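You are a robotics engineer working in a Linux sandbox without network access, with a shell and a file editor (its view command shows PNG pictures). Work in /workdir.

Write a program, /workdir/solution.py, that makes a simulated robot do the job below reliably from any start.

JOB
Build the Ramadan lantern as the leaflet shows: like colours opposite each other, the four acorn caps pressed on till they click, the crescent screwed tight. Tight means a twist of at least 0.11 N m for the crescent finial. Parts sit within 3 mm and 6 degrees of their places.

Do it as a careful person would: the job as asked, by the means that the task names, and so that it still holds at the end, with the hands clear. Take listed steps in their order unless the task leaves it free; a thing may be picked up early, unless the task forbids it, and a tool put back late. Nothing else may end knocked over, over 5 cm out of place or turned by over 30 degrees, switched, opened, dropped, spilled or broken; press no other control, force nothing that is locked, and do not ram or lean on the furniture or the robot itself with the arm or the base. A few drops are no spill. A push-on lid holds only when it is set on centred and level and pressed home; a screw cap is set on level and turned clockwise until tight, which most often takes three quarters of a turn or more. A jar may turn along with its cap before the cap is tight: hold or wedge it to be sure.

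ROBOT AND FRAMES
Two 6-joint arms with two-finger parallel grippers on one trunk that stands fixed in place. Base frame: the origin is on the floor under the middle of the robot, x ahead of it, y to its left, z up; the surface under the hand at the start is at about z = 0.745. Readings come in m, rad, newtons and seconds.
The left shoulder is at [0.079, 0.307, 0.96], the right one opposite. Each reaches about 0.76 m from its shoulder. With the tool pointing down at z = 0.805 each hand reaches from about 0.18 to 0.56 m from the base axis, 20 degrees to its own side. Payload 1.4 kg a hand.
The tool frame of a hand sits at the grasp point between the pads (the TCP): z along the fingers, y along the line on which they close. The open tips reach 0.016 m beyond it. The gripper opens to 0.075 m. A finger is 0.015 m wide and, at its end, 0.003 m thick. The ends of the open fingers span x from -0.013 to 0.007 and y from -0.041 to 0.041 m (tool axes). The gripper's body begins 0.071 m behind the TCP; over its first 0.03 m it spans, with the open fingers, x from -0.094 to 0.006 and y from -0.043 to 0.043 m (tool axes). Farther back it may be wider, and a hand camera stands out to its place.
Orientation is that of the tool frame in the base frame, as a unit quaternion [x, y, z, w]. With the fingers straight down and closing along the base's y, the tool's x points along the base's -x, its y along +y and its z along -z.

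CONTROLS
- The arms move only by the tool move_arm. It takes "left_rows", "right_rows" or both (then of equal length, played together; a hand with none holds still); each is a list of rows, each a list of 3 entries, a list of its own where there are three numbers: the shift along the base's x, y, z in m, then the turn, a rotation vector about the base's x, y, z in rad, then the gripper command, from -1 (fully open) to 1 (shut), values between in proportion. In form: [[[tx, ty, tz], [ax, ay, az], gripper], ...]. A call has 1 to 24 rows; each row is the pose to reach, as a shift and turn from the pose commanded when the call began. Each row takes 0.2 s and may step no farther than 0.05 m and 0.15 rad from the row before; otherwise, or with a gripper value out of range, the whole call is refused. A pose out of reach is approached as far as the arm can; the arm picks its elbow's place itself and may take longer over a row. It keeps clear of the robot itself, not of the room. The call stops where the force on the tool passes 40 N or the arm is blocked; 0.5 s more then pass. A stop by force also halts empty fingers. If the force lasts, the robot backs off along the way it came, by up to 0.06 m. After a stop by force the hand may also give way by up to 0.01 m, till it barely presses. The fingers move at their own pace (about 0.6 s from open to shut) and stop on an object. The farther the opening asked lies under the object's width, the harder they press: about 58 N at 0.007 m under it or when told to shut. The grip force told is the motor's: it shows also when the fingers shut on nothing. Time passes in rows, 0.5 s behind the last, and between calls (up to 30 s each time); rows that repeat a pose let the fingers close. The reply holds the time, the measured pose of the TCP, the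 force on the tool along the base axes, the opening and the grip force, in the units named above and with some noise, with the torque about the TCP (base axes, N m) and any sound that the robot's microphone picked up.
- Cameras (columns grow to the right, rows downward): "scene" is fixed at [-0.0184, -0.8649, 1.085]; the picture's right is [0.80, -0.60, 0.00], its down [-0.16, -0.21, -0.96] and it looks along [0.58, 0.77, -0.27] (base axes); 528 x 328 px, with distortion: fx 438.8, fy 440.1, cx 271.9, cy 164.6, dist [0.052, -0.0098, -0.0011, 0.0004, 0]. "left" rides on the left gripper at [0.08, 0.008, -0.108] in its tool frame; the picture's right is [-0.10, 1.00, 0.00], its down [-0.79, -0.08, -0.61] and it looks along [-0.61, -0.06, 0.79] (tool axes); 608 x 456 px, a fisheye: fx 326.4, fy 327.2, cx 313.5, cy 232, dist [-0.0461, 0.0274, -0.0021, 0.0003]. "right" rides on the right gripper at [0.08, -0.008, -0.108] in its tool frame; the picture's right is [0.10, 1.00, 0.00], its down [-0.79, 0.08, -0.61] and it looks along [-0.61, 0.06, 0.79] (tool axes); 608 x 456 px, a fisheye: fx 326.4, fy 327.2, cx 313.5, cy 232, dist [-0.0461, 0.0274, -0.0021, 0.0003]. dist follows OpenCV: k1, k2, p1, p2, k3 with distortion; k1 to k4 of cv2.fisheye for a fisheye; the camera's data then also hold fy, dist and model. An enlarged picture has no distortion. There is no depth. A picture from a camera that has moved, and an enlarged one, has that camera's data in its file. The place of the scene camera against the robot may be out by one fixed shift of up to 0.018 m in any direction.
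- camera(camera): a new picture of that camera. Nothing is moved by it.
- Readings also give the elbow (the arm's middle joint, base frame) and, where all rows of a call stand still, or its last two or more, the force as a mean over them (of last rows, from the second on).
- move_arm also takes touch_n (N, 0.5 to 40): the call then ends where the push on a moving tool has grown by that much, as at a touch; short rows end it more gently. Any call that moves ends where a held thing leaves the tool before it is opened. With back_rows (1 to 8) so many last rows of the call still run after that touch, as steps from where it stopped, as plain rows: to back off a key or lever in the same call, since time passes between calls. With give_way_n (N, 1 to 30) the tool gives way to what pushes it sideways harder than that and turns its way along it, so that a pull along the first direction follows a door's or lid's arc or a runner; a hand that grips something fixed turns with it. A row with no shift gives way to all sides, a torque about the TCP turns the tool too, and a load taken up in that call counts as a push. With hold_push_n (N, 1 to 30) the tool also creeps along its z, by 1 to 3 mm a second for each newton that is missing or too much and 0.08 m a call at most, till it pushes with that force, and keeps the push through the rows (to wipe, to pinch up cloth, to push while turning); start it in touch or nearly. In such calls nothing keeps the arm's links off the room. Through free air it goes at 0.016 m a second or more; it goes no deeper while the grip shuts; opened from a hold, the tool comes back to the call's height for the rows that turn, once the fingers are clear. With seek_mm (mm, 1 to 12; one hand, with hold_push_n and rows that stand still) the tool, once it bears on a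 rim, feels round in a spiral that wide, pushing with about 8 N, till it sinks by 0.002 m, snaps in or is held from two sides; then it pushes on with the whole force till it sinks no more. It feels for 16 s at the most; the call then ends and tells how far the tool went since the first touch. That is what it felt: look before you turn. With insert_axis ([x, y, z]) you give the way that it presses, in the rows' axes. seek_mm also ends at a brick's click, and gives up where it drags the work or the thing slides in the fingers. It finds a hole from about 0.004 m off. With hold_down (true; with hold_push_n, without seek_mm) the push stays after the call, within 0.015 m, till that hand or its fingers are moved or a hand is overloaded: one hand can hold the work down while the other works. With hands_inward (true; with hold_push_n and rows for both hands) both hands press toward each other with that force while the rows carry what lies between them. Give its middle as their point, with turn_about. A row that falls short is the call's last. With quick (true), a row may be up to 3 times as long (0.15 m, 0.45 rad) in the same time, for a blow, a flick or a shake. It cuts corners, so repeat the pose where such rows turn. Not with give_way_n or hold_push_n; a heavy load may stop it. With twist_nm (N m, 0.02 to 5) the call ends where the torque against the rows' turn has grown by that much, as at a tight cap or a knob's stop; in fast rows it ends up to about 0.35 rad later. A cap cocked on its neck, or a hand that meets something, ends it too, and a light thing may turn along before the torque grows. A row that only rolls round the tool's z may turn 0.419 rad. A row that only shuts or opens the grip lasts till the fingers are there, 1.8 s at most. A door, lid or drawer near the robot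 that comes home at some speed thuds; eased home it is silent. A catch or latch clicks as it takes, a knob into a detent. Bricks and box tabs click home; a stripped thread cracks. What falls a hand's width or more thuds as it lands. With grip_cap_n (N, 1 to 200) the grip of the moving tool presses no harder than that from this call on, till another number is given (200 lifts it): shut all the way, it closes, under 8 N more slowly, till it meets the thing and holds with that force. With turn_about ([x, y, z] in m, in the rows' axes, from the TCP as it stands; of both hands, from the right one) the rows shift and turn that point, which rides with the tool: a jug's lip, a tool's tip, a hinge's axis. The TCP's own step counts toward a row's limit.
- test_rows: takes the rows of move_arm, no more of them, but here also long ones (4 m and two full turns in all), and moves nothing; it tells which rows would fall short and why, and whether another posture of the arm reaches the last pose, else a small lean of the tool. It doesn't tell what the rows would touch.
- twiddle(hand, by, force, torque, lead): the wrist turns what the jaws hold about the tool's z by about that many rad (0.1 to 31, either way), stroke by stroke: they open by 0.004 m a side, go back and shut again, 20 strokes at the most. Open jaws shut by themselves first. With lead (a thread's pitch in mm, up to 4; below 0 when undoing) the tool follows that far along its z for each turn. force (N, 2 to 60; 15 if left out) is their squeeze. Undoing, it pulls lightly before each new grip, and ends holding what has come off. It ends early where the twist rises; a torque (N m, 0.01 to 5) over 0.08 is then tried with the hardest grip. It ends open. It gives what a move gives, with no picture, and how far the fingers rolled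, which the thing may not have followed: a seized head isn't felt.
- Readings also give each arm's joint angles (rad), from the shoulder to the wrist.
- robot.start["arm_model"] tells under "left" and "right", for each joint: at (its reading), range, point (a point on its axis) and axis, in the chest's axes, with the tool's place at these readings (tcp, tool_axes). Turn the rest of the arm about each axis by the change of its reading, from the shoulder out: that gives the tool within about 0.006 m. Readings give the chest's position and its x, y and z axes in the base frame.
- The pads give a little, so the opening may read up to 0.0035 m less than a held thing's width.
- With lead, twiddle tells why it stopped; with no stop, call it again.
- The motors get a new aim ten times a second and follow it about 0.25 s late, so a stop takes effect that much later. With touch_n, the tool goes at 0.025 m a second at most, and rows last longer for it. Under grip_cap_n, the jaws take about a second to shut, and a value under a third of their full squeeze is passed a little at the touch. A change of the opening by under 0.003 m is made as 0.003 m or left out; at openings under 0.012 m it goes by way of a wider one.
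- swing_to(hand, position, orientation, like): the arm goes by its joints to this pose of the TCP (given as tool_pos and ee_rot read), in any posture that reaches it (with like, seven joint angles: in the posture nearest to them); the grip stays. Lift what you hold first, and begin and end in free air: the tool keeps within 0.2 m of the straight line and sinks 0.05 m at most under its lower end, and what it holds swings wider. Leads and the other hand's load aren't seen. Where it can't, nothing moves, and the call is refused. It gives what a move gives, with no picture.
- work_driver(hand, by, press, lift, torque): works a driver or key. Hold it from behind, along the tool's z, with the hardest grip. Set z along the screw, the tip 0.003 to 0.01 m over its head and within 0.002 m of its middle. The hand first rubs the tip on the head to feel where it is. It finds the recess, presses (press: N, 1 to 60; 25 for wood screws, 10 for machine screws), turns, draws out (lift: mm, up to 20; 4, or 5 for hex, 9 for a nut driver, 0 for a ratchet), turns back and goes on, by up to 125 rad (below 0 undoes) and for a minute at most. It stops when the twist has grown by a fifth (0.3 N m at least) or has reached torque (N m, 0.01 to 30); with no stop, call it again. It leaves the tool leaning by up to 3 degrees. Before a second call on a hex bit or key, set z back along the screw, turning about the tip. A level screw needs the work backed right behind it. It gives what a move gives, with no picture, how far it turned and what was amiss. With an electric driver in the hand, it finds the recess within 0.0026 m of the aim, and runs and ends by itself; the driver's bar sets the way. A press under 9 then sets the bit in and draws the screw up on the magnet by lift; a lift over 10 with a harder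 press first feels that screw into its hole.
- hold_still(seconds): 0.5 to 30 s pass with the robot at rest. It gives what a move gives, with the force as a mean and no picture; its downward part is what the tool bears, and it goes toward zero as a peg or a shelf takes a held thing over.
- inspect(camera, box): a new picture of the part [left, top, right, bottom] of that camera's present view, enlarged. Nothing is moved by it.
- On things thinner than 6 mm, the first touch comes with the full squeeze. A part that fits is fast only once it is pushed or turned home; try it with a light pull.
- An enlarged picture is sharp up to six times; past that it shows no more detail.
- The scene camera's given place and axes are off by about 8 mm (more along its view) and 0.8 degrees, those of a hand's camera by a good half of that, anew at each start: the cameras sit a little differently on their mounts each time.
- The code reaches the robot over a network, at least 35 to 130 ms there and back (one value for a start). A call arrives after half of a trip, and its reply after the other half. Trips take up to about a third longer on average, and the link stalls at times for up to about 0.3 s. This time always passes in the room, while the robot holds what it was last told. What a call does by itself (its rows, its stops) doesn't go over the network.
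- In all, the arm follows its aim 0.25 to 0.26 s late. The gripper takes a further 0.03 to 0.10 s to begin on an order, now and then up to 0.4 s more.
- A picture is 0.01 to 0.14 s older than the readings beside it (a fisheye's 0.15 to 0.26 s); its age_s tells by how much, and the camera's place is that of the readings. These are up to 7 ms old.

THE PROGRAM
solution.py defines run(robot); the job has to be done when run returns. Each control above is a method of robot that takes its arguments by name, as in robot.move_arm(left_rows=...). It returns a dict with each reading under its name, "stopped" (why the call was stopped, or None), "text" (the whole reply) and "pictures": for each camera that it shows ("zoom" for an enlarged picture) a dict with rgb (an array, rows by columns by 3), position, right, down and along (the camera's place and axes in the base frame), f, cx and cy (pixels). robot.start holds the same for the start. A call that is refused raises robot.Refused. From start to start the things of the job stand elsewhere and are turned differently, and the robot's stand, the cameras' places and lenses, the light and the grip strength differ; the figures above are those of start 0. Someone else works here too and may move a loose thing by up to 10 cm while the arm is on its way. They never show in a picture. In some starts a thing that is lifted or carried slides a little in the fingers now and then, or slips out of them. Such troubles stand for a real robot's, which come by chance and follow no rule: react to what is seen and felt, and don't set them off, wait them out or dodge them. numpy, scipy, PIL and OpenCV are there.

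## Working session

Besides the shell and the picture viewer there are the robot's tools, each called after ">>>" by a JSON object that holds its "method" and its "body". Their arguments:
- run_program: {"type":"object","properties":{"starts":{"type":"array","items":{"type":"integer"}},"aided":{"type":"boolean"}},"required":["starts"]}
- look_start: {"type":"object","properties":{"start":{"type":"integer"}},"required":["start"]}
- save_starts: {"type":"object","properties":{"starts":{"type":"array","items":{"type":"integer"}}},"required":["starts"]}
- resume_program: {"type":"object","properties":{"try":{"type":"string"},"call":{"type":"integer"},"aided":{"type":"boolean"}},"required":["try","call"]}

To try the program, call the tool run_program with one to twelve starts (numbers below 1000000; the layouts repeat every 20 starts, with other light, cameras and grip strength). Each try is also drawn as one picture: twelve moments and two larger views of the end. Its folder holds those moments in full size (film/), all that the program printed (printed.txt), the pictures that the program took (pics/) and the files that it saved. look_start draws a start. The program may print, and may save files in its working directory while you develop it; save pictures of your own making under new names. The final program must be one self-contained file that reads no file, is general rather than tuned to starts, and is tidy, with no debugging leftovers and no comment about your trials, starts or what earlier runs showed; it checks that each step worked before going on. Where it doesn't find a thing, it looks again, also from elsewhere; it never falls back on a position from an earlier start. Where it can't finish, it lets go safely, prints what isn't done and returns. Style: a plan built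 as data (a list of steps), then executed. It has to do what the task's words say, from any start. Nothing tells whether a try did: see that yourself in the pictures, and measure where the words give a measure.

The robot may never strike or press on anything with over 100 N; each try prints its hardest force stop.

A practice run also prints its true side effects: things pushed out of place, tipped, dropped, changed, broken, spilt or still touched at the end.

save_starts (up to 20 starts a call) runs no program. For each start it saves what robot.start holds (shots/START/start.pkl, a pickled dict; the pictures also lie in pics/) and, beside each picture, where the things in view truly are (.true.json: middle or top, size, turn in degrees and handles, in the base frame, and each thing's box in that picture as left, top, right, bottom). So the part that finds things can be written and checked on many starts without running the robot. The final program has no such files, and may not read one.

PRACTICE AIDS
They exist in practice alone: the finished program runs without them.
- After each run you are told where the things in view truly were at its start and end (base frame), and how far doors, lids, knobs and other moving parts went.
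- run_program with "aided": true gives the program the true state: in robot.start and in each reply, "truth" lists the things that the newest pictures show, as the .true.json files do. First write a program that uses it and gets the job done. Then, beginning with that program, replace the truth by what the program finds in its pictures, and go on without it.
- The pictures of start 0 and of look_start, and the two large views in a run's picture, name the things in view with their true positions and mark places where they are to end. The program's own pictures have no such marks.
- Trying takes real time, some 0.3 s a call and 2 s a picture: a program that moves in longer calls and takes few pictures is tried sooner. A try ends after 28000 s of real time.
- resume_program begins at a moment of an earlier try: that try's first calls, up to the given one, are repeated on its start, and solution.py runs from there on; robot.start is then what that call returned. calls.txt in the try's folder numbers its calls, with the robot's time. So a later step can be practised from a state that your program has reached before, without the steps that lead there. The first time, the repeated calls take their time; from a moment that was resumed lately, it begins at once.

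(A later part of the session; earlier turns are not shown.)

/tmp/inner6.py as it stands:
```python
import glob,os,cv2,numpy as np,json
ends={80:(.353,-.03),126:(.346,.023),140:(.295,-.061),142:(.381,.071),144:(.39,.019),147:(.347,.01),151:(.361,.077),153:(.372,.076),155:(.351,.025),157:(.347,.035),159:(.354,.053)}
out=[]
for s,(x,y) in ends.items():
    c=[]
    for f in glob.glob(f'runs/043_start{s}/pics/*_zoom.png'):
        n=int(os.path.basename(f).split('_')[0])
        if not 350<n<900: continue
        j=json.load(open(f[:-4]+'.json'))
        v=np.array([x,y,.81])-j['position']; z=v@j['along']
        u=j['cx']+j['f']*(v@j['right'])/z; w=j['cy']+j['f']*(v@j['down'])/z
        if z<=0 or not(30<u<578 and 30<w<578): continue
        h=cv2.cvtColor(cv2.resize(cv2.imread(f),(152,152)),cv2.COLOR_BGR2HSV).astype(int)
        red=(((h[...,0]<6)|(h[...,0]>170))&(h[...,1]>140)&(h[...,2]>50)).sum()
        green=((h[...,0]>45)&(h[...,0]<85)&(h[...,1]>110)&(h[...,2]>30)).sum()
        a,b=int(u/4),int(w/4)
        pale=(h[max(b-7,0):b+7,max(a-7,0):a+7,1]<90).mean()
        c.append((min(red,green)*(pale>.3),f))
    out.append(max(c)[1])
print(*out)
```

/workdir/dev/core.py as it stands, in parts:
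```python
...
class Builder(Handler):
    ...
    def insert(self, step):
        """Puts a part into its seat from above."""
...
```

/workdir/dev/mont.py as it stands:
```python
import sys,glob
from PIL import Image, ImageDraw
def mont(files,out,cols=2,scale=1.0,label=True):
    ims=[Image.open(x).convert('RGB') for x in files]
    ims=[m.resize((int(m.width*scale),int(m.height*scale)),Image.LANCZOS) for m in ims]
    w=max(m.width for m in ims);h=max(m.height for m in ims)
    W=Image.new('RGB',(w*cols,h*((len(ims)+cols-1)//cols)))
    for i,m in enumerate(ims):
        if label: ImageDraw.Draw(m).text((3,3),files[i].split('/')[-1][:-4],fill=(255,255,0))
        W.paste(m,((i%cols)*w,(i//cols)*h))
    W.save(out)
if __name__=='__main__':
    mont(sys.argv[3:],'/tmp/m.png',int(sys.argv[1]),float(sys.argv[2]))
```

>>> {"method": "run_program", "body": {"starts": [161,163,165,166,168,169,170,171,172,174,176,178]}}

```text
start 161: the program ran to its end; ended at 2460 s after 1045 calls; force stops 0; side effects: none; picture: runs/046_start161/film.png
truly, at the start (base frame, m): brass lantern base middle [0.461, 0.01, 0.805], turned -74.0 degrees; grooved pillar middle [0.345, 0.216, 0.797], turned -90.0 degrees; grooved pillar middle [0.409, 0.215, 0.797], turned -90.0 degrees; grooved pillar middle [0.473, 0.215, 0.797], turned -90.0 degrees; grooved pillar middle [0.537, 0.214, 0.797], turned -90.0 degrees; red glass pane middle [0.382, 0.415, 0.794], turned -90.0 degrees; green glass pane middle [0.381, 0.31, 0.794], turned -90.0 degrees; green glass pane middle [0.502, 0.414, 0.794], turned -90.0 degrees; red glass pane middle [0.501, 0.309, 0.794], turned -90.0 degrees; candle holder middle [0.366, -0.148, 0.759], turned -14.0 degrees; battery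 candle middle [0.356, -0.225, 0.781], turned -42.0 degrees; lantern top plate middle [0.472, -0.184, 0.758], turned -84.0 degrees; lantern dome middle [0.529, -0.288, 0.786], turned 150.0 degrees; acorn cap middle [0.366, -0.373, 0.757], turned -140.0 degrees; acorn cap middle [0.409, -0.271, 0.757], turned 149.0 degrees; acorn cap middle [0.498, -0.385, 0.757], turned -5.0 degrees
truly, at the end (base frame, m): brass lantern base middle [0.352, 0.022, 0.805], turned -86.0 degrees; grooved pillar middle [0.389, 0.065, 0.804], turned -86.0 degrees; grooved pillar middle [0.395, -0.015, 0.804], turned -86.0 degrees; grooved pillar middle [0.309, 0.059, 0.804], turned -86.0 degrees; grooved pillar middle [0.315, -0.021, 0.804], turned -176.0 degrees; red glass pane middle [0.391, 0.025, 0.806], turned 94.0 degrees; green glass pane middle [0.355, -0.018, 0.806], turned -176.0 degrees; green glass pane middle [0.349, 0.062, 0.806], turned -176.0 degrees; red glass pane middle [0.312, 0.019, 0.806], turned 94.0 degrees; lantern top plate middle [0.352, 0.022, 0.86], turned -177.0 degrees; lantern dome middle [0.352, 0.022, 0.896], turned -88.0 degrees; acorn cap middle [0.395, -0.015, 0.865], turned -83.0 degrees; acorn cap middle [0.315, -0.021, 0.865], turned -101.0 degrees; acorn cap middle [0.309, 0.059, 0.865], turned -22.0 degrees; acorn cap middle [0.389, 0.065, 0.865], turned 88.0 degrees; crescent finial middle [0.352, 0.022, 0.948], turned 92.0 degrees
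The lantern is built.

start 163: the program ran to its end; ended at 2349 s after 1007 calls; force stops 0; side effects: none; picture: runs/046_start163/film.png
truly, at the start (base frame, m): brass lantern base middle [0.403, -0.068, 0.805], turned -97.0 degrees; grooved pillar middle [0.297, 0.123, 0.797], turned -92.0 degrees; grooved pillar middle [0.361, 0.121, 0.797], turned -92.0 degrees; grooved pillar middle [0.425, 0.119, 0.797], turned -92.0 degrees; grooved pillar middle [0.489, 0.117, 0.797], turned -92.0 degrees; red glass pane middle [0.339, 0.322, 0.794], turned -92.0 degrees; green glass pane middle [0.336, 0.217, 0.794], turned -92.0 degrees; green glass pane middle [0.459, 0.318, 0.794], turned -92.0 degrees; red glass pane middle [0.456, 0.213, 0.794], turned -92.0 degrees; candle holder middle [0.347, -0.261, 0.759], turned 45.0 degrees; battery candle middle [0.397, -0.401, 0.781], turned -75.0 degrees; lantern top plate middle [0.445, -0.293, 0.758], turned -90.0 degrees; lantern dome middle [0.467, -0.46, 0.786], turned 28.0 degrees; acorn cap middle [0.295, -0.381, 0.757], turned 44.0 degrees; acorn cap middle [0.565, -0.405, 0.752], turned -8.0 degrees; acorn cap middle [0.308, -0.316, 0.757], turned -94.0 degrees
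truly, at the end (base frame, m): brass lantern base middle [0.345, -0.003, 0.805], turned -89.0 degrees; grooved pillar middle [0.385, -0.043, 0.804], turned -90.0 degrees; grooved pillar middle [0.304, 0.037, 0.804], turned -89.0 degrees; grooved pillar middle [0.305, -0.044, 0.805], turned -180.0 degrees; red glass pane middle [0.385, -0.003, 0.806], turned 91.0 degrees; green glass pane middle [0.345, -0.043, 0.806], turned 0.0 degrees; green glass pane middle [0.344, 0.037, 0.806], turned -179.0 degrees; red glass pane middle [0.304, -0.003, 0.806], turned -89.0 degrees; lantern top plate middle [0.345, -0.003, 0.86], turned 90.0 degrees; lantern dome middle [0.345, -0.003, 0.897], turned 88.0 degrees; acorn cap middle [0.385, 0.037, 0.865], turned -47.0 degrees; acorn cap middle [0.305, 0.036, 0.865], turned 172.0 degrees; acorn cap middle [0.306, -0.044, 0.865], turned -86.0 degrees; acorn cap middle [0.386, -0.043, 0.865], turned -122.0 degrees; crescent finial middle [0.345, -0.003, 0.948], turned 176.0 degrees; fittings tray middle [0.395, -0.363, 0.751], turned -90.0 degrees
The lantern is built.

start 165: the program ran to its end; ended at 2483 s after 1076 calls; force stops 0; side effects: none; picture: runs/046_start165/film.png
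truly, at the start (base frame, m): brass lantern base middle [0.454, -0.094, 0.805], turned -100.0 degrees; grooved pillar middle [0.357, 0.119, 0.797], turned -91.0 degrees; grooved pillar middle [0.421, 0.118, 0.797], turned -91.0 degrees; grooved pillar middle [0.485, 0.117, 0.797], turned -91.0 degrees; grooved pillar middle [0.549, 0.116, 0.797], turned -91.0 degrees; red glass pane middle [0.397, 0.318, 0.794], turned -91.0 degrees; green glass pane middle [0.395, 0.213, 0.794], turned -91.0 degrees; green glass pane middle [0.517, 0.316, 0.794], turned -91.0 degrees; red glass pane middle [0.515, 0.211, 0.794], turned -91.0 degrees; candle holder middle [0.351, -0.267, 0.759], turned -86.0 degrees; battery candle middle [0.382, -0.351, 0.781], turned -41.0 degrees; lantern top plate middle [0.487, -0.287, 0.758], turned -86.0 degrees; lantern dome middle [0.516, -0.4, 0.786], turned -86.0 degrees; acorn cap middle [0.437, -0.368, 0.757], turned 127.0 degrees; acorn cap middle [0.385, -0.414, 0.757], turned -155.0 degrees; acorn cap middle [0.331, -0.472, 0.757], turned 11.0 degrees
truly, at the end (base frame, m): brass lantern base middle [0.371, -0.011, 0.805], turned -88.0 degrees; grooved pillar middle [0.409, 0.031, 0.804], turned -88.0 degrees; grooved pillar middle [0.413, -0.049, 0.804], turned -179.0 degrees; grooved pillar middle [0.329, 0.028, 0.804], turned -88.0 degrees; grooved pillar middle [0.332, -0.052, 0.804], turned -178.0 degrees; red glass pane middle [0.411, -0.009, 0.806], turned 93.0 degrees; green glass pane middle [0.373, -0.051, 0.806], turned 2.0 degrees; green glass pane middle [0.37, 0.03, 0.806], turned -178.0 degrees; red glass pane middle [0.331, -0.012, 0.806], turned -88.0 degrees; lantern top plate middle [0.371, -0.011, 0.86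], turned -89.0 degrees; lantern dome middle [0.371, -0.011, 0.896], turned -90.0 degrees; acorn cap middle [0.409, 0.031, 0.865], turned 82.0 degrees; acorn cap middle [0.412, -0.049, 0.865], turned -89.0 degrees; acorn cap middle [0.332, -0.052, 0.865], turned 33.0 degrees; acorn cap middle [0.329, 0.028, 0.865], turned 21.0 degrees; crescent finial middle [0.371, -0.011, 0.948], turned 88.0 degrees
The lantern is built.

start 166: the program ran to its end; ended at 2695 s after 1139 calls; force stops 0; side effects: none; picture: runs/046_start166/film.png
truly, at the start (base frame, m): brass lantern base middle [0.413, 0.035, 0.805], turned -65.0 degrees; grooved pillar middle [0.349, 0.207, 0.797], turned -90.0 degrees; grooved pillar middle [0.413, 0.207, 0.797], turned -90.0 degrees; grooved pillar middle [0.477, 0.207, 0.797], turned -90.0 degrees; grooved pillar middle [0.541, 0.207, 0.797], turned -90.0 degrees; red glass pane middle [0.385, 0.407, 0.794], turned -90.0 degrees; green glass pane middle [0.385, 0.302, 0.794], turned -90.0 degrees; green glass pane middle [0.505, 0.407, 0.794], turned -90.0 degrees; red glass pane middle [0.505, 0.302, 0.794], turned -90.0 degrees; candle holder middle [0.323, -0.32, 0.759], turned 7.0 degrees; battery candle middle [0.504, -0.405, 0.781], turned -178.0 degrees; lantern top plate middle [0.439, -0.204, 0.758], turned -4.0 degrees; lantern dome middle [0.43, -0.319, 0.786], turned -160.0 degrees; acorn cap middle [0.529, -0.205, 0.757], turned -77.0 degrees; acorn cap middle [0.558, -0.275, 0.757], turned -128.0 degrees; acorn cap middle [0.565, -0.349, 0.757], turned 3.0 degrees
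truly, at the end (base frame, m): brass lantern base middle [0.351, 0.01, 0.805], turned -17.0 degrees; grooved pillar middle [0.401, 0.037, 0.804], turned -107.0 degrees; grooved pillar middle [0.324, 0.06, 0.804], turned -17.0 degrees; grooved pillar middle [0.301, -0.017, 0.804], turned 163.0 degrees; grooved pillar middle [0.378, -0.04, 0.804], turned -107.0 degrees; red glass pane middle [0.389, -0.001, 0.806], turned 73.0 degrees; green glass pane middle [0.339, -0.028, 0.806], turned 163.0 degrees; green glass pane middle [0.362, 0.049, 0.806], turned 163.0 degrees; red glass pane middle [0.313, 0.021, 0.806], turned 73.0 degrees; candle holder middle [0.35, 0.009, 0.766], turned 104.0 degrees; battery candle middle [0.35, 0.009, 0.791], turned -85.0 degrees; lantern top plate middle [0.351, 0.01, 0.86], turned -108.0 degrees; lantern dome middle [0.351, 0.01, 0.896], turned -109.0 degrees; acorn cap middle [0.378, -0.04, 0.865], turned -80.0 degrees; acorn cap middle [0.324, 0.059, 0.865], turned -174.0 degrees; acorn cap middle [0.301, -0.017, 0.865], turned -91.0 degrees
While trying to slide pillar 2 over its rod: the left arm was stopped: stopped in row 8 (left hand): the held thing left the tool; the commanded pose is now the measured one
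The lantern is built.

start 168: the program ran to its end; ended at 2578 s after 1106 calls; force stops 0; side effects: none; picture: runs/046_start168/film.png
truly, at the start (base frame, m): brass lantern base middle [0.423, 0.008, 0.805], turned -104.0 degrees; grooved pillar middle [0.299, 0.157, 0.797], turned -90.0 degrees; grooved pillar middle [0.363, 0.157, 0.797], turned -90.0 degrees; grooved pillar middle [0.427, 0.157, 0.797], turned -90.0 degrees; grooved pillar middle [0.491, 0.157, 0.797], turned -90.0 degrees; red glass pane middle [0.335, 0.357, 0.794], turned -90.0 degrees; green glass pane middle [0.335, 0.252, 0.794], turned -90.0 degrees; green glass pane middle [0.455, 0.357, 0.794], turned -90.0 degrees; red glass pane middle [0.455, 0.252, 0.794], turned -90.0 degrees; candle holder middle [0.29, -0.221, 0.759], turned -94.0 degrees; battery candle middle [0.275, -0.429, 0.781], turned 166.0 degrees; lantern top plate middle [0.422, -0.261, 0.758], turned -94.0 degrees; lantern dome middle [0.468, -0.376, 0.786], turned 48.0 degrees; acorn cap middle [0.368, -0.348, 0.757], turned 160.0 degrees; acorn cap middle [0.348, -0.231, 0.757], turned 3.0 degrees; acorn cap middle [0.384, -0.383, 0.757], turned 138.0 degrees
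truly, at the end (base frame, m): brass lantern base middle [0.353, 0.024, 0.805], turned -94.0 degrees; grooved pillar middle [0.315, 0.067, 0.804], turned -4.0 degrees; grooved pillar middle [0.395, 0.061, 0.804], turned -94.0 degrees; grooved pillar middle [0.391, -0.019, 0.804], turned -94.0 degrees; grooved pillar middle [0.31, -0.013, 0.804], turned 176.0 degrees; red glass pane middle [0.393, 0.021, 0.806], turned 87.0 degrees; green glass pane middle [0.35, -0.016, 0.806], turned -4.0 degrees; green glass pane middle [0.355, 0.064, 0.806], turned 176.0 degrees; red glass pane middle [0.312, 0.027, 0.806], turned -94.0 degrees; lantern top plate middle [0.353, 0.024, 0.86], turned 175.0 degrees; lantern dome middle [0.353, 0.024, 0.896], turned 84.0 degrees; acorn cap middle [0.31, -0.014, 0.865], turned 0.0 degrees; acorn cap middle [0.39, -0.019, 0.865], turned -127.0 degrees; acorn cap middle [0.395, 0.061, 0.865], turned -77.0 degrees; acorn cap middle [0.315, 0.066, 0.865], turned -4.0 degrees; crescent finial middle [0.353, 0.024, 0.948], turned 174.0 degrees
While trying to press acorn cap 4 onto its rod: the acorn cap is not where it was
The lantern is built.

start 169: the program ran to its end; ended at 2537 s after 1064 calls; force stops 0; side effects: none; picture: runs/046_start169/film.png
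truly, at the start (base frame, m): brass lantern base middle [0.446, 0.106, 0.805], turned -60.0 degrees; grooved pillar middle [0.291, 0.266, 0.797], turned -93.0 degrees; grooved pillar middle [0.355, 0.263, 0.797], turned -93.0 degrees; grooved pillar middle [0.419, 0.26, 0.797], turned -93.0 degrees; grooved pillar middle [0.483, 0.257, 0.797], turned -93.0 degrees; red glass pane middle [0.337, 0.464, 0.794], turned -93.0 degrees; green glass pane middle [0.331, 0.359, 0.794], turned -93.0 degrees; green glass pane middle [0.456, 0.458, 0.794], turned -93.0 degrees; red glass pane middle [0.451, 0.353, 0.794], turned -93.0 degrees; candle holder middle [0.31, -0.113, 0.759], turned -90.0 degrees; battery candle middle [0.347, -0.183, 0.781], turned 123.0 degrees; lantern top plate middle [0.445, -0.143, 0.758], turned -90.0 degrees; lantern dome middle [0.496, -0.278, 0.786], turned -90.0 degrees; acorn cap middle [0.285, -0.201, 0.757], turned -24.0 degrees; acorn cap middle [0.581, -0.305, 0.752], turned -62.0 degrees; acorn cap middle [0.269, -0.1, 0.757], turned 133.0 degrees
truly, at the end (base frame, m): brass lantern base middle [0.354, 0.035, 0.805], turned -2.0 degrees; grooved pillar middle [0.315, 0.076, 0.804], turned -92.0 degrees; grooved pillar middle [0.395, 0.074, 0.804], turned -92.0 degrees; grooved pillar middle [0.393, -0.006, 0.804], turned -92.0 degrees; grooved pillar middle [0.312, -0.004, 0.804], turned 178.0 degrees; red glass pane middle [0.394, 0.033, 0.806], turned 88.0 degrees; green glass pane middle [0.353, -0.005, 0.806], turned 178.0 degrees; green glass pane middle [0.355, 0.075, 0.806], turned 178.0 degrees; red glass pane middle [0.314, 0.036, 0.806], turned 88.0 degrees; lantern top plate middle [0.354, 0.035, 0.86], turned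 177.0 degrees; lantern dome middle [0.354, 0.035, 0.896], turned -94.0 degrees; acorn cap middle [0.395, 0.073, 0.865], turned -34.0 degrees; acorn cap middle [0.392, -0.007, 0.865], turned -125.0 degrees; acorn cap middle [0.315, 0.076, 0.865], turned 105.0 degrees; acorn cap middle [0.312, -0.004, 0.865], turned -142.0 degrees; crescent finial middle [0.354, 0.035, 0.948], turned 175.0 degrees
The lantern is built.

start 170: the program ran to its end; ended at 2821 s after 1181 calls; force stops 0; side effects: none; picture: runs/046_start170/film.png
truly, at the start (base frame, m): brass lantern base middle [0.526, 0.111, 0.805], turned -76.0 degrees; grooved pillar middle [0.394, 0.273, 0.797], turned -93.0 degrees; grooved pillar middle [0.458, 0.269, 0.797], turned -93.0 degrees; grooved pillar middle [0.522, 0.265, 0.797], turned -93.0 degrees; grooved pillar middle [0.586, 0.262, 0.797], turned -93.0 degrees; red glass pane middle [0.441, 0.47, 0.794], turned -93.0 degrees; green glass pane middle [0.435, 0.365, 0.794], turned -93.0 degrees; green glass pane middle [0.561, 0.463, 0.794], turned -93.0 degrees; red glass pane middle [0.555, 0.359, 0.794], turned -93.0 degrees; candle holder middle [0.383, -0.125, 0.759], turned -174.0 degrees; battery candle middle [0.378, -0.269, 0.781], turned 49.0 degrees; lantern top plate middle [0.533, -0.169, 0.758], turned -92.0 degrees; lantern dome middle [0.577, -0.285, 0.786], turned -115.0 degrees; acorn cap middle [0.433, -0.34, 0.757], turned 146.0 degrees; acorn cap middle [0.488, -0.34, 0.757], turned -95.0 degrees; acorn cap middle [0.665, -0.2, 0.752], turned 31.0 degrees
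truly, at the end (base frame, m): brass lantern base middle [0.353, 0.028, 0.805], turned -4.0 degrees; grooved pillar middle [0.396, 0.064, 0.804], turned -95.0 degrees; grooved pillar middle [0.39, -0.015, 0.804], turned -95.0 degrees; grooved pillar middle [0.316, 0.071, 0.804], turned 176.0 degrees; grooved pillar middle [0.31, -0.009, 0.804], turned 175.0 degrees; green glass pane middle [0.35, -0.012, 0.806], turned 176.0 degrees; green glass pane middle [0.357, 0.068, 0.806], turned 176.0 degrees; red glass pane middle [0.313, 0.031, 0.806], turned 86.0 degrees; lantern top plate middle [0.353, 0.028, 0.86], turned 174.0 degrees; lantern dome middle [0.353, 0.028, 0.896], turned -7.0 degrees; acorn cap middle [0.39, -0.015, 0.865], turned -96.0 degrees; acorn cap middle [0.396, 0.064, 0.865], turned -33.0 degrees; acorn cap middle [0.31, -0.009, 0.865], turned -129.0 degrees; acorn cap middle [0.317, 0.071, 0.865], turned 1.0 degrees; crescent finial middle [0.353, 0.028, 0.948], turned 83.0 degrees; fittings tray middle [0.481, -0.237, 0.751], turned -92.0 degrees
While trying to slide a red pane into the grooves: the red pane does not go in
While trying to slide a red pane into the grooves: the red pane does not go in
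While trying to slide a red pane into the grooves: the red pane does not go in
While trying to press acorn cap 3 onto its rod: the acorn cap cannot be got at
While trying to screw the crescent onto the dome: the lantern is not where it was
The lantern is built.

start 171: the program ran to its end; ended at 2877 s after 1237 calls; force stops 0; side effects: none; picture: runs/046_start171/film.png
truly, at the start (base frame, m): brass lantern base middle [0.503, 0.124, 0.805], turned -68.0 degrees; grooved pillar middle [0.4, 0.305, 0.797], turned -88.0 degrees; grooved pillar middle [0.464, 0.307, 0.797], turned -88.0 degrees; grooved pillar middle [0.528, 0.309, 0.797], turned -88.0 degrees; grooved pillar middle [0.592, 0.31, 0.797], turned -88.0 degrees; red glass pane middle [0.43, 0.506, 0.794], turned -88.0 degrees; green glass pane middle [0.433, 0.401, 0.794], turned -88.0 degrees; green glass pane middle [0.55, 0.509, 0.794], turned -88.0 degrees; red glass pane middle [0.553, 0.404, 0.794], turned -88.0 degrees; candle holder middle [0.397, -0.045, 0.759], turned 26.0 degrees; battery candle middle [0.46, -0.1, 0.781], turned 15.0 degrees; lantern top plate middle [0.559, -0.075, 0.758], turned -4.0 degrees; lantern dome middle [0.603, -0.251, 0.786], turned 30.0 degrees; acorn cap middle [0.445, -0.303, 0.757], turned 20.0 degrees; acorn cap middle [0.489, -0.24, 0.757], turned 117.0 degrees; acorn cap middle [0.398, -0.18, 0.757], turned -11.0 degrees
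truly, at the end (base frame, m): brass lantern base middle [0.355, 0.086, 0.805], turned -17.0 degrees; grooved pillar middle [0.405, 0.113, 0.804], turned -107.0 degrees; grooved pillar middle [0.382, 0.036, 0.804], turned 163.0 degrees; grooved pillar middle [0.328, 0.136, 0.804], turned 73.0 degrees; grooved pillar middle [0.305, 0.059, 0.804], turned 163.0 degrees; green glass pane middle [0.343, 0.047, 0.806], turned 163.0 degrees; green glass pane middle [0.367, 0.125, 0.806], turned 163.0 degrees; red glass pane middle [0.317, 0.098, 0.806], turned 73.0 degrees; lantern top plate middle [0.355, 0.086, 0.86], turned -108.0 degrees; lantern dome middle [0.355, 0.086, 0.896], turned -19.0 degrees; acorn cap middle [0.305, 0.059, 0.865], turned -105.0 degrees; acorn cap middle [0.405, 0.113, 0.865], turned 56.0 degrees; acorn cap middle [0.382, 0.036, 0.865], turned -135.0 degrees; acorn cap middle [0.328, 0.136, 0.865], turned -143.0 degrees; crescent finial middle [0.355, 0.086, 0.948], turned 159.0 degrees; pane tray middle [0.492, 0.418, 0.758], turned -88.0 degrees
While trying to slide a red pane into the grooves: the red pane does not go in
While trying to slide a red pane into the grooves: the lantern is not where it was
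While trying to slide a green pane into the grooves: the green pane does not go in
While trying to press acorn cap 3 onto its rod: the acorn cap has moved
While trying to set the dome into the collar: the dome is not in the fingers as it should be
The lantern is built.

start 172: the program ran to its end; ended at 2458 s after 1063 calls; force stops 0; side effects: none; picture: runs/046_start172/film.png
truly, at the start (base frame, m): brass lantern base middle [0.431, -0.008, 0.805], turned -110.0 degrees; grooved pillar middle [0.353, 0.223, 0.797], turned -91.0 degrees; grooved pillar middle [0.417, 0.222, 0.797], turned -91.0 degrees; grooved pillar middle [0.481, 0.22, 0.797], turned -91.0 degrees; red glass pane middle [0.394, 0.422, 0.794], turned -91.0 degrees; green glass pane middle [0.392, 0.318, 0.794], turned -91.0 degrees; green glass pane middle [0.514, 0.42, 0.794], turned -91.0 degrees; red glass pane middle [0.511, 0.315, 0.794], turned -91.0 degrees; candle holder middle [0.325, -0.153, 0.759], turned 107.0 degrees; battery candle middle [0.365, -0.245, 0.781], turned 18.0 degrees; lantern top plate middle [0.476, -0.224, 0.758], turned 30.0 degrees; lantern dome middle [0.528, -0.343, 0.786], turned 6.0 degrees; acorn cap middle [0.473, -0.328, 0.757], turned 26.0 degrees; acorn cap middle [0.325, -0.288, 0.757], turned -170.0 degrees; acorn cap middle [0.365, -0.341, 0.757], turned -76.0 degrees; acorn cap middle [0.433, -0.345, 0.757], turned 120.0 degrees
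truly, at the end (base frame, m): brass lantern base middle [0.358, 0.023, 0.805], turned -165.0 degrees; grooved pillar middle [0.386, 0.072, 0.804], turned -165.0 degrees; grooved pillar middle [0.408, -0.005, 0.804], turned -166.0 degrees; grooved pillar middle [0.309, 0.051, 0.804], turned -75.0 degrees; grooved pillar middle [0.33, -0.026, 0.804], turned -165.0 degrees; red glass pane middle [0.397, 0.033, 0.806], turned 105.0 degrees; green glass pane middle [0.369, -0.015, 0.806], turned -165.0 degrees; green glass pane middle [0.348, 0.062, 0.806], turned -165.0 degrees; red glass pane middle [0.32, 0.012, 0.806], turned 106.0 degrees; lantern top plate middle [0.358, 0.023, 0.86], turned -166.0 degrees; lantern dome middle [0.358, 0.023, 0.896], turned 13.0 degrees; acorn cap middle [0.309, 0.051, 0.865], turned 173.0 degrees; acorn cap middle [0.331, -0.026, 0.865], turned -100.0 degrees; acorn cap middle [0.386, 0.072, 0.865], turned -100.0 degrees; acorn cap middle [0.408, -0.005, 0.865], turned -107.0 degrees; crescent finial middle [0.358, 0.023, 0.948], turned 103.0 degrees
The lantern is built.

start 174: the program ran to its end; ended at 2628 s after 1104 calls; force stops 0; side effects: none; picture: runs/046_start174/film.png
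truly, at the start (base frame, m): brass lantern base middle [0.424, 0.096, 0.805], turned -91.0 degrees; grooved pillar middle [0.299, 0.257, 0.797], turned -90.0 degrees; grooved pillar middle [0.363, 0.257, 0.797], turned -90.0 degrees; grooved pillar middle [0.427, 0.257, 0.797], turned -90.0 degrees; grooved pillar middle [0.491, 0.257, 0.797], turned -90.0 degrees; red glass pane middle [0.335, 0.457, 0.794], turned -90.0 degrees; green glass pane middle [0.335, 0.352, 0.794], turned -90.0 degrees; green glass pane middle [0.455, 0.457, 0.794], turned -90.0 degrees; red glass pane middle [0.455, 0.352, 0.794], turned -90.0 degrees; candle holder middle [0.342, -0.119, 0.759], turned 35.0 degrees; battery candle middle [0.337, -0.184, 0.781], turned -53.0 degrees; lantern top plate middle [0.45, -0.114, 0.758], turned 178.0 degrees; lantern dome middle [0.46, -0.248, 0.786], turned -88.0 degrees; acorn cap middle [0.399, -0.234, 0.757], turned 44.0 degrees; acorn cap middle [0.414, -0.309, 0.757], turned -107.0 degrees; acorn cap middle [0.561, -0.329, 0.752], turned 1.0 degrees
truly, at the end (base frame, m): brass lantern base middle [0.345, 0.027, 0.805], turned -87.0 degrees; grooved pillar middle [0.302, 0.065, 0.804], turned -87.0 degrees; grooved pillar middle [0.382, 0.069, 0.805], turned -88.0 degrees; grooved pillar middle [0.387, -0.011, 0.804], turned -88.0 degrees; grooved pillar middle [0.307, -0.015, 0.804], turned -177.0 degrees; green glass pane middle [0.347, -0.013, 0.806], turned -177.0 degrees; green glass pane middle [0.342, 0.068, 0.806], turned -177.0 degrees; red glass pane middle [0.305, 0.025, 0.806], turned 93.0 degrees; lantern top plate middle [0.345, 0.027, 0.86], turned -178.0 degrees; lantern dome middle [0.345, 0.027, 0.897], turned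 1.0 degrees; acorn cap middle [0.387, -0.011, 0.865], turned -86.0 degrees; acorn cap middle [0.382, 0.069, 0.865], turned -105.0 degrees; acorn cap middle [0.302, 0.065, 0.865], turned 20.0 degrees; acorn cap middle [0.307, -0.015, 0.865], turned -131.0 degrees; crescent finial middle [0.345, 0.027, 0.948], turned 178.0 degrees; pane tray middle [0.395, 0.367, 0.758], turned -90.0 degrees
While trying to press acorn cap 3 onto its rod: the fingers missed the acorn cap
The lantern is built.

start 176: the program ran to its end; ended at 2389 s after 1030 calls; force stops 0; side effects: none; picture: runs/046_start176/film.png
truly, at the start (base frame, m): brass lantern base middle [0.437, 0.086, 0.805], turned -92.0 degrees; grooved pillar middle [0.299, 0.257, 0.797], turned -90.0 degrees; grooved pillar middle [0.363, 0.257, 0.797], turned -90.0 degrees; grooved pillar middle [0.427, 0.257, 0.797], turned -90.0 degrees; grooved pillar middle [0.491, 0.257, 0.797], turned -90.0 degrees; red glass pane middle [0.335, 0.457, 0.794], turned -90.0 degrees; green glass pane middle [0.335, 0.352, 0.794], turned -90.0 degrees; green glass pane middle [0.455, 0.457, 0.794], turned -90.0 degrees; red glass pane middle [0.455, 0.352, 0.794], turned -90.0 degrees; candle holder middle [0.288, -0.132, 0.759], turned -83.0 degrees; battery candle middle [0.379, -0.261, 0.781], turned -94.0 degrees; lantern top plate middle [0.417, -0.139, 0.758], turned 93.0 degrees; lantern dome middle [0.384, -0.323, 0.786], turned -84.0 degrees; acorn cap middle [0.483, -0.302, 0.757], turned -138.0 degrees; acorn cap middle [0.469, -0.251, 0.757], turned 18.0 degrees; acorn cap middle [0.523, -0.285, 0.757], turned -38.0 degrees
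truly, at the end (base frame, m): brass lantern base middle [0.363, 0.031, 0.805], turned -97.0 degrees; grooved pillar middle [0.328, 0.076, 0.804], turned -7.0 degrees; grooved pillar middle [0.408, 0.066, 0.804], turned -98.0 degrees; grooved pillar middle [0.398, -0.014, 0.804], turned -98.0 degrees; grooved pillar middle [0.318, -0.003, 0.804], turned -97.0 degrees; red glass pane middle [0.403, 0.026, 0.806], turned 83.0 degrees; green glass pane middle [0.358, -0.008, 0.806], turned 173.0 degrees; green glass pane middle [0.368, 0.071, 0.806], turned 173.0 degrees; red glass pane middle [0.323, 0.036, 0.806], turned 83.0 degrees; lantern top plate middle [0.363, 0.031, 0.86], turned 82.0 degrees; lantern dome middle [0.363, 0.031, 0.896], turned -10.0 degrees; acorn cap middle [0.408, 0.066, 0.865], turned -51.0 degrees; acorn cap middle [0.318, -0.004, 0.865], turned -148.0 degrees; acorn cap middle [0.398, -0.014, 0.865], turned -99.0 degrees; acorn cap middle [0.329, 0.076, 0.865], turned 97.0 degrees; crescent finial middle [0.363, 0.031, 0.948], turned 80.0 degrees
The lantern is built.

start 178: the program ran to its end; ended at 2576 s after 1074 calls; force stops 0; side effects: none; picture: runs/046_start178/film.png
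truly, at the start (base frame, m): brass lantern base middle [0.489, -0.096, 0.805], turned -66.0 degrees; grooved pillar middle [0.349, 0.117, 0.797], turned -91.0 degrees; grooved pillar middle [0.413, 0.116, 0.797], turned -91.0 degrees; grooved pillar middle [0.476, 0.114, 0.797], turned -91.0 degrees; grooved pillar middle [0.54, 0.113, 0.797], turned -91.0 degrees; red glass pane middle [0.389, 0.316, 0.794], turned -91.0 degrees; green glass pane middle [0.387, 0.211, 0.794], turned -91.0 degrees; green glass pane middle [0.509, 0.314, 0.794], turned -91.0 degrees; red glass pane middle [0.506, 0.209, 0.794], turned -91.0 degrees; candle holder middle [0.356, -0.293, 0.759], turned 27.0 degrees; battery candle middle [0.355, -0.348, 0.781], turned -88.0 degrees; lantern top plate middle [0.488, -0.298, 0.758], turned -88.0 degrees; lantern dome middle [0.513, -0.412, 0.786], turned -88.0 degrees; acorn cap middle [0.344, -0.386, 0.757], turned 48.0 degrees; acorn cap middle [0.383, -0.439, 0.757], turned -163.0 degrees; acorn cap middle [0.452, -0.491, 0.757], turned -10.0 degrees
truly, at the end (base frame, m): brass lantern base middle [0.355, -0.01, 0.805], turned -65.0 degrees; grooved pillar middle [0.375, 0.043, 0.804], turned -155.0 degrees; grooved pillar middle [0.408, -0.03, 0.804], turned -155.0 degrees; grooved pillar middle [0.301, 0.01, 0.804], turned -155.0 degrees; grooved pillar middle [0.335, -0.063, 0.804], turned -156.0 degrees; red glass pane middle [0.392, 0.007, 0.806], turned 115.0 degrees; green glass pane middle [0.372, -0.047, 0.806], turned 25.0 degrees; green glass pane middle [0.337, 0.026, 0.806], turned -155.0 degrees; red glass pane middle [0.318, -0.027, 0.806], turned -65.0 degrees; lantern top plate middle [0.355, -0.01, 0.86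], turned -66.0 degrees; lantern dome middle [0.355, -0.01, 0.896], turned -67.0 degrees; acorn cap middle [0.374, 0.043, 0.865], turned -98.0 degrees; acorn cap middle [0.302, 0.009, 0.865], turned 66.0 degrees; acorn cap middle [0.408, -0.029, 0.865], turned -83.0 degrees; acorn cap middle [0.335, -0.063, 0.865], turned -62.0 degrees; crescent finial middle [0.355, -0.01, 0.948], turned -158.0 degrees
The lantern is built.
```

```bash
cd /workdir && export OMP_NUM_THREADS=1 OPENBLAS_NUM_THREADS=1 && sed -e 's/^ends=.*/ends={161:(.352,.022),163:(.345,-.003),165:(.371,-.011),166:(.351,.01),168:(.353,.024),169:(.354,.035),170:(.353,.028),171:(.355,.086),172:(.358,.023),174:(.345,.027),176:(.363,.031),178:(.355,-.01)}/' -e 's/043_/046_/' /tmp/inner6.py > /tmp/inner7.py && python3 dev/mont.py 4 0.55 $(python3 /tmp/inner7.py) && cp /tmp/m.png /tmp/m_inner.png; python3 dev/mont.py 4 0.55 $(for d in runs/046_start*; do echo $d/pics/$(ls $d/pics | grep png | sort -n | tail -1); done); cp /tmp/m.png /tmp/m_end.png; cmp solution.py dev/final_046.py && cmp solution.py runs/046_start161/solution.py && echo "solution.py is the tested file"
```

```text
solution.py is the tested file
```

View /tmp/m_inner.png

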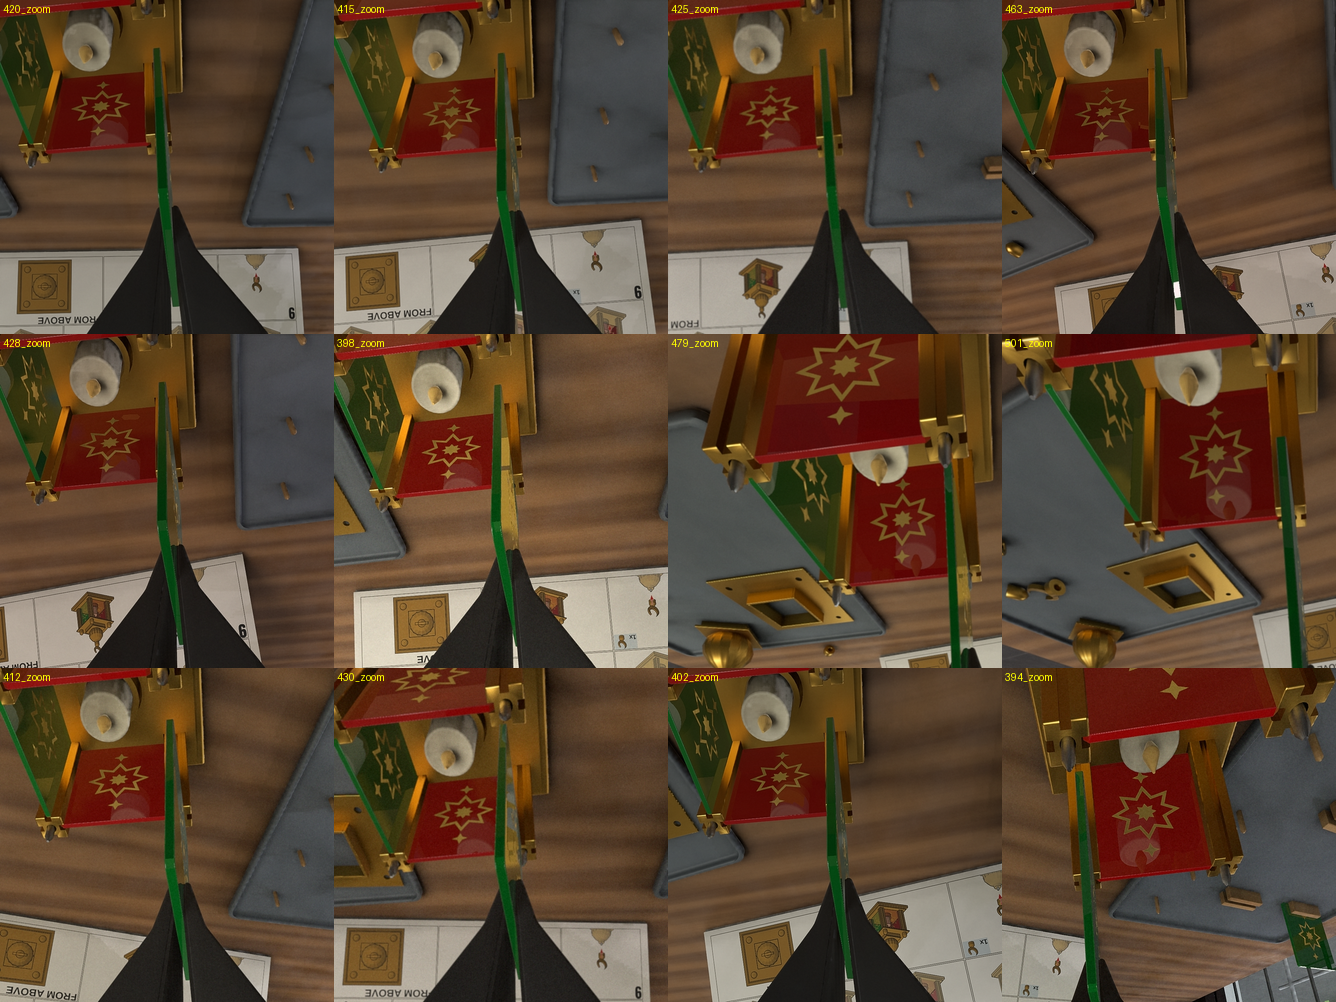

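View /tmp/m_end.png

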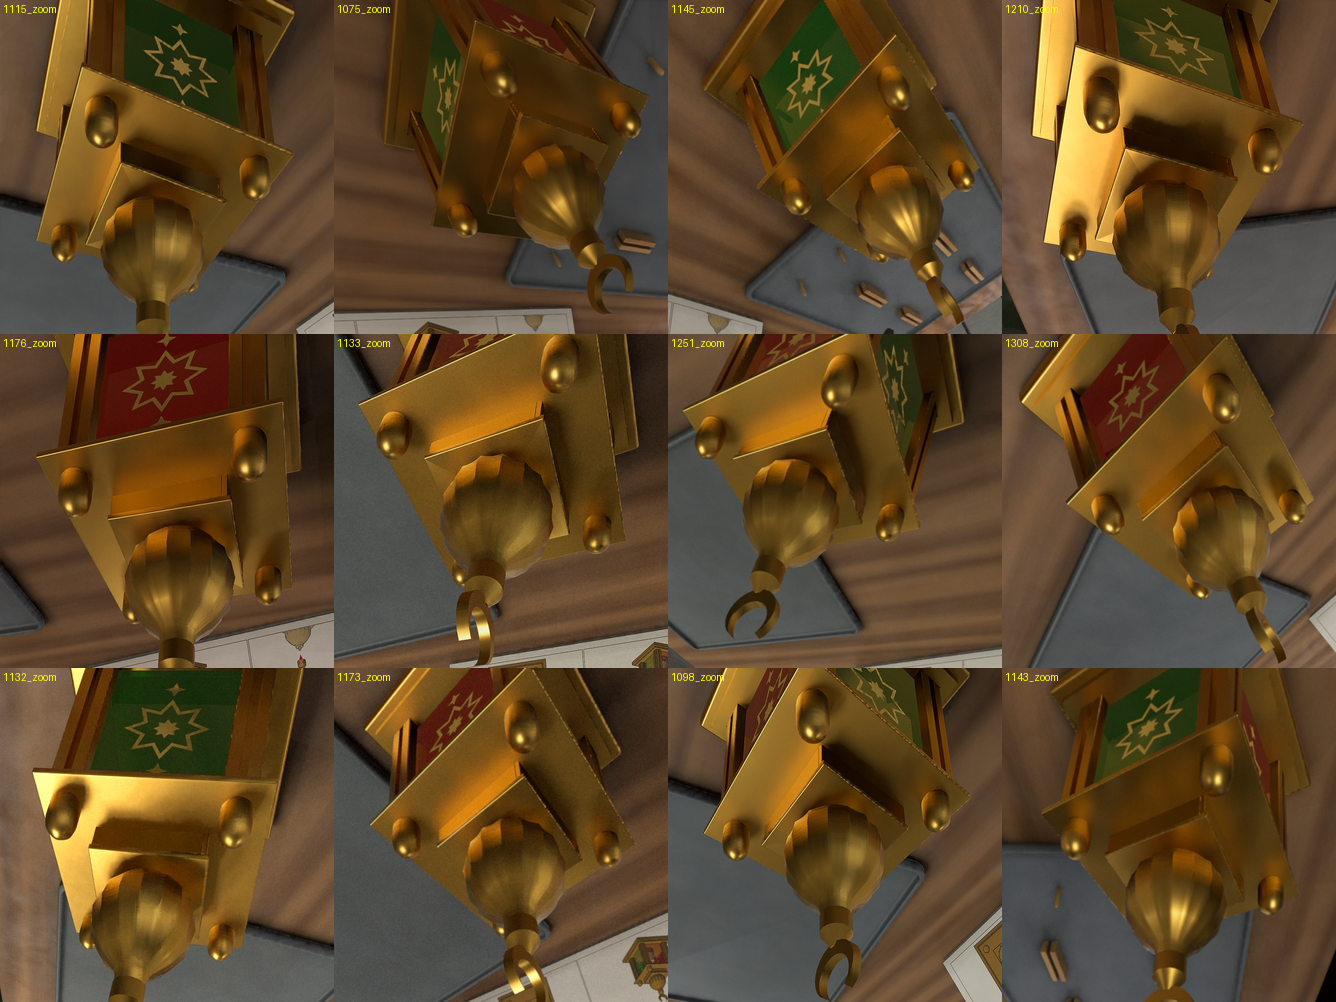

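View /workdir/runs/046_start166/film.png

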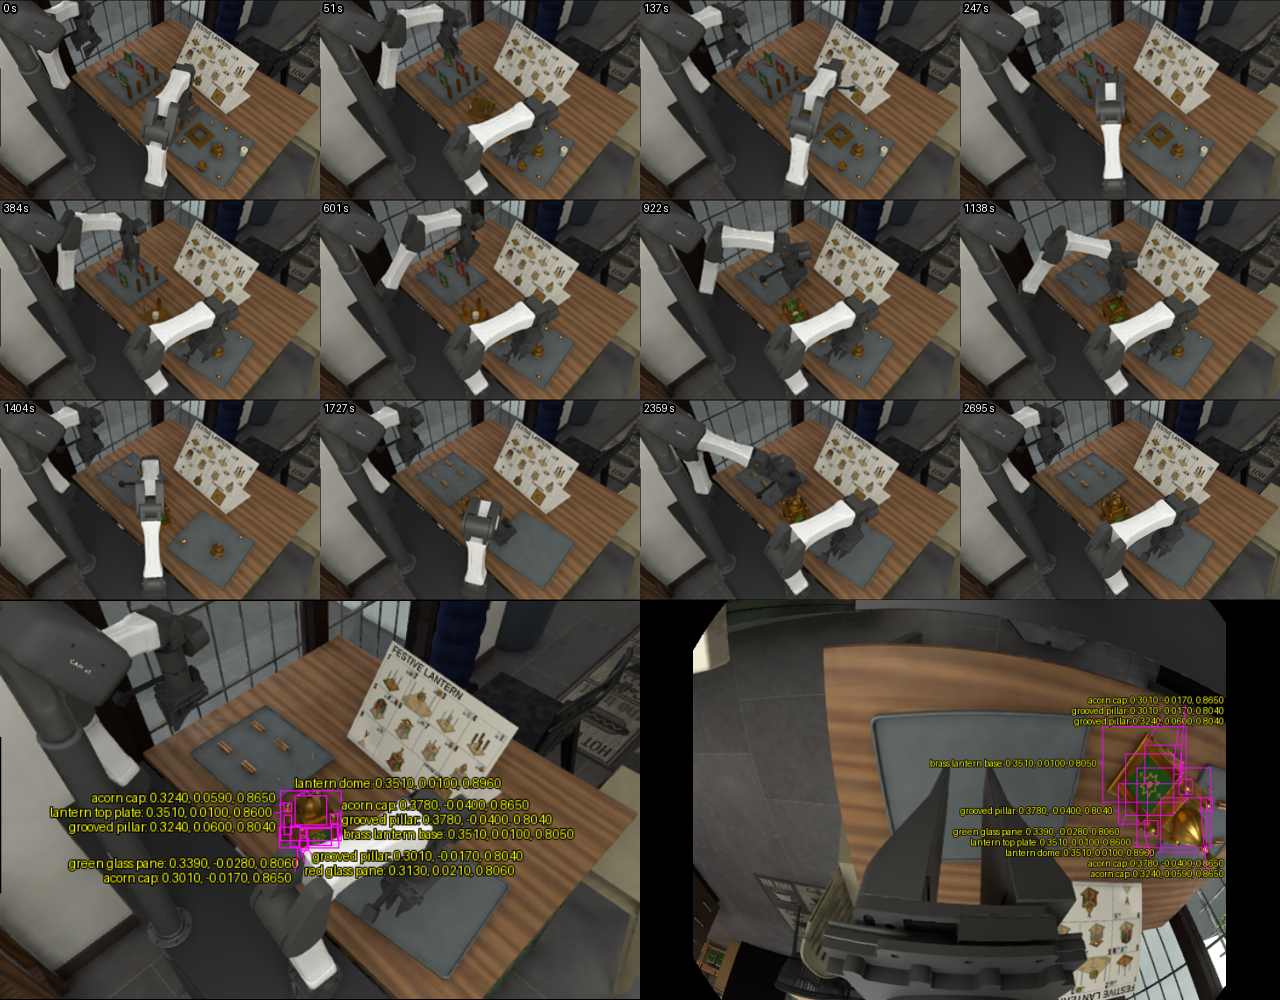

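```bash
cd /workdir && python3 - <<'E'
import os,json,numpy as np,sys
sys.path.insert(0,'dev')
from mont import mont
def zooms(d): return sorted((int(f.split('_')[0]),f'{d}/pics/{f}') for f in os.listdir(d+'/pics') if f.endswith('zoom.png'))
a=zooms('runs/046_start166'); fs=[f for _,f in a[-7:-1]]
d='runs/046_start171'; b=zooms(d)
last=max(int(f.split('_')[0]) for f in os.listdir(d+'/pics') if f.endswith(('left.png','right.png')))
i=max(k for k,(n,_) in enumerate(b) if n<last)
fs+=[f for _,f in b[i-5:i+7]]
mont(fs,'/tmp/m.png',6,0.42)
E
```

```text
(no output)
```

View /tmp/m.png

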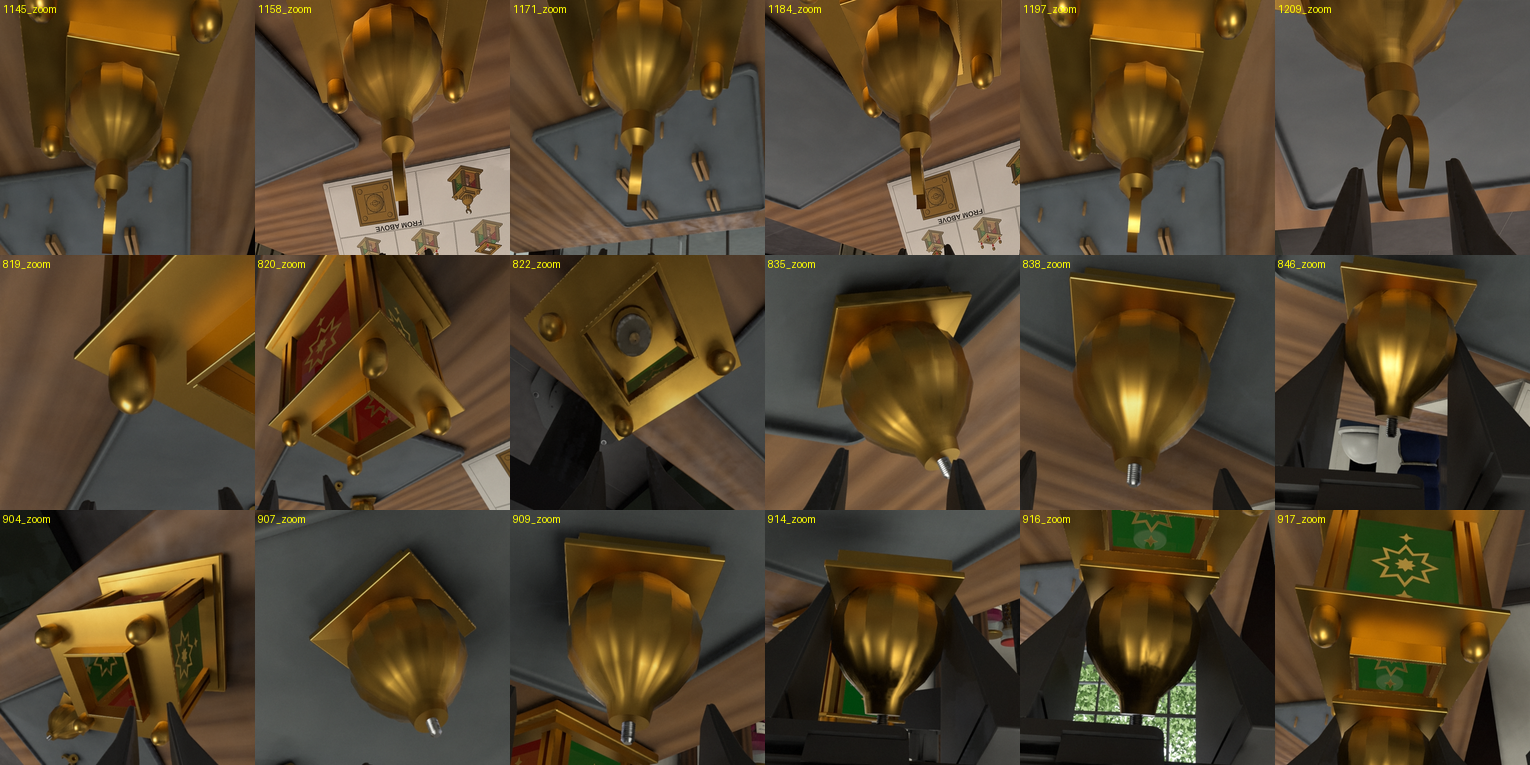

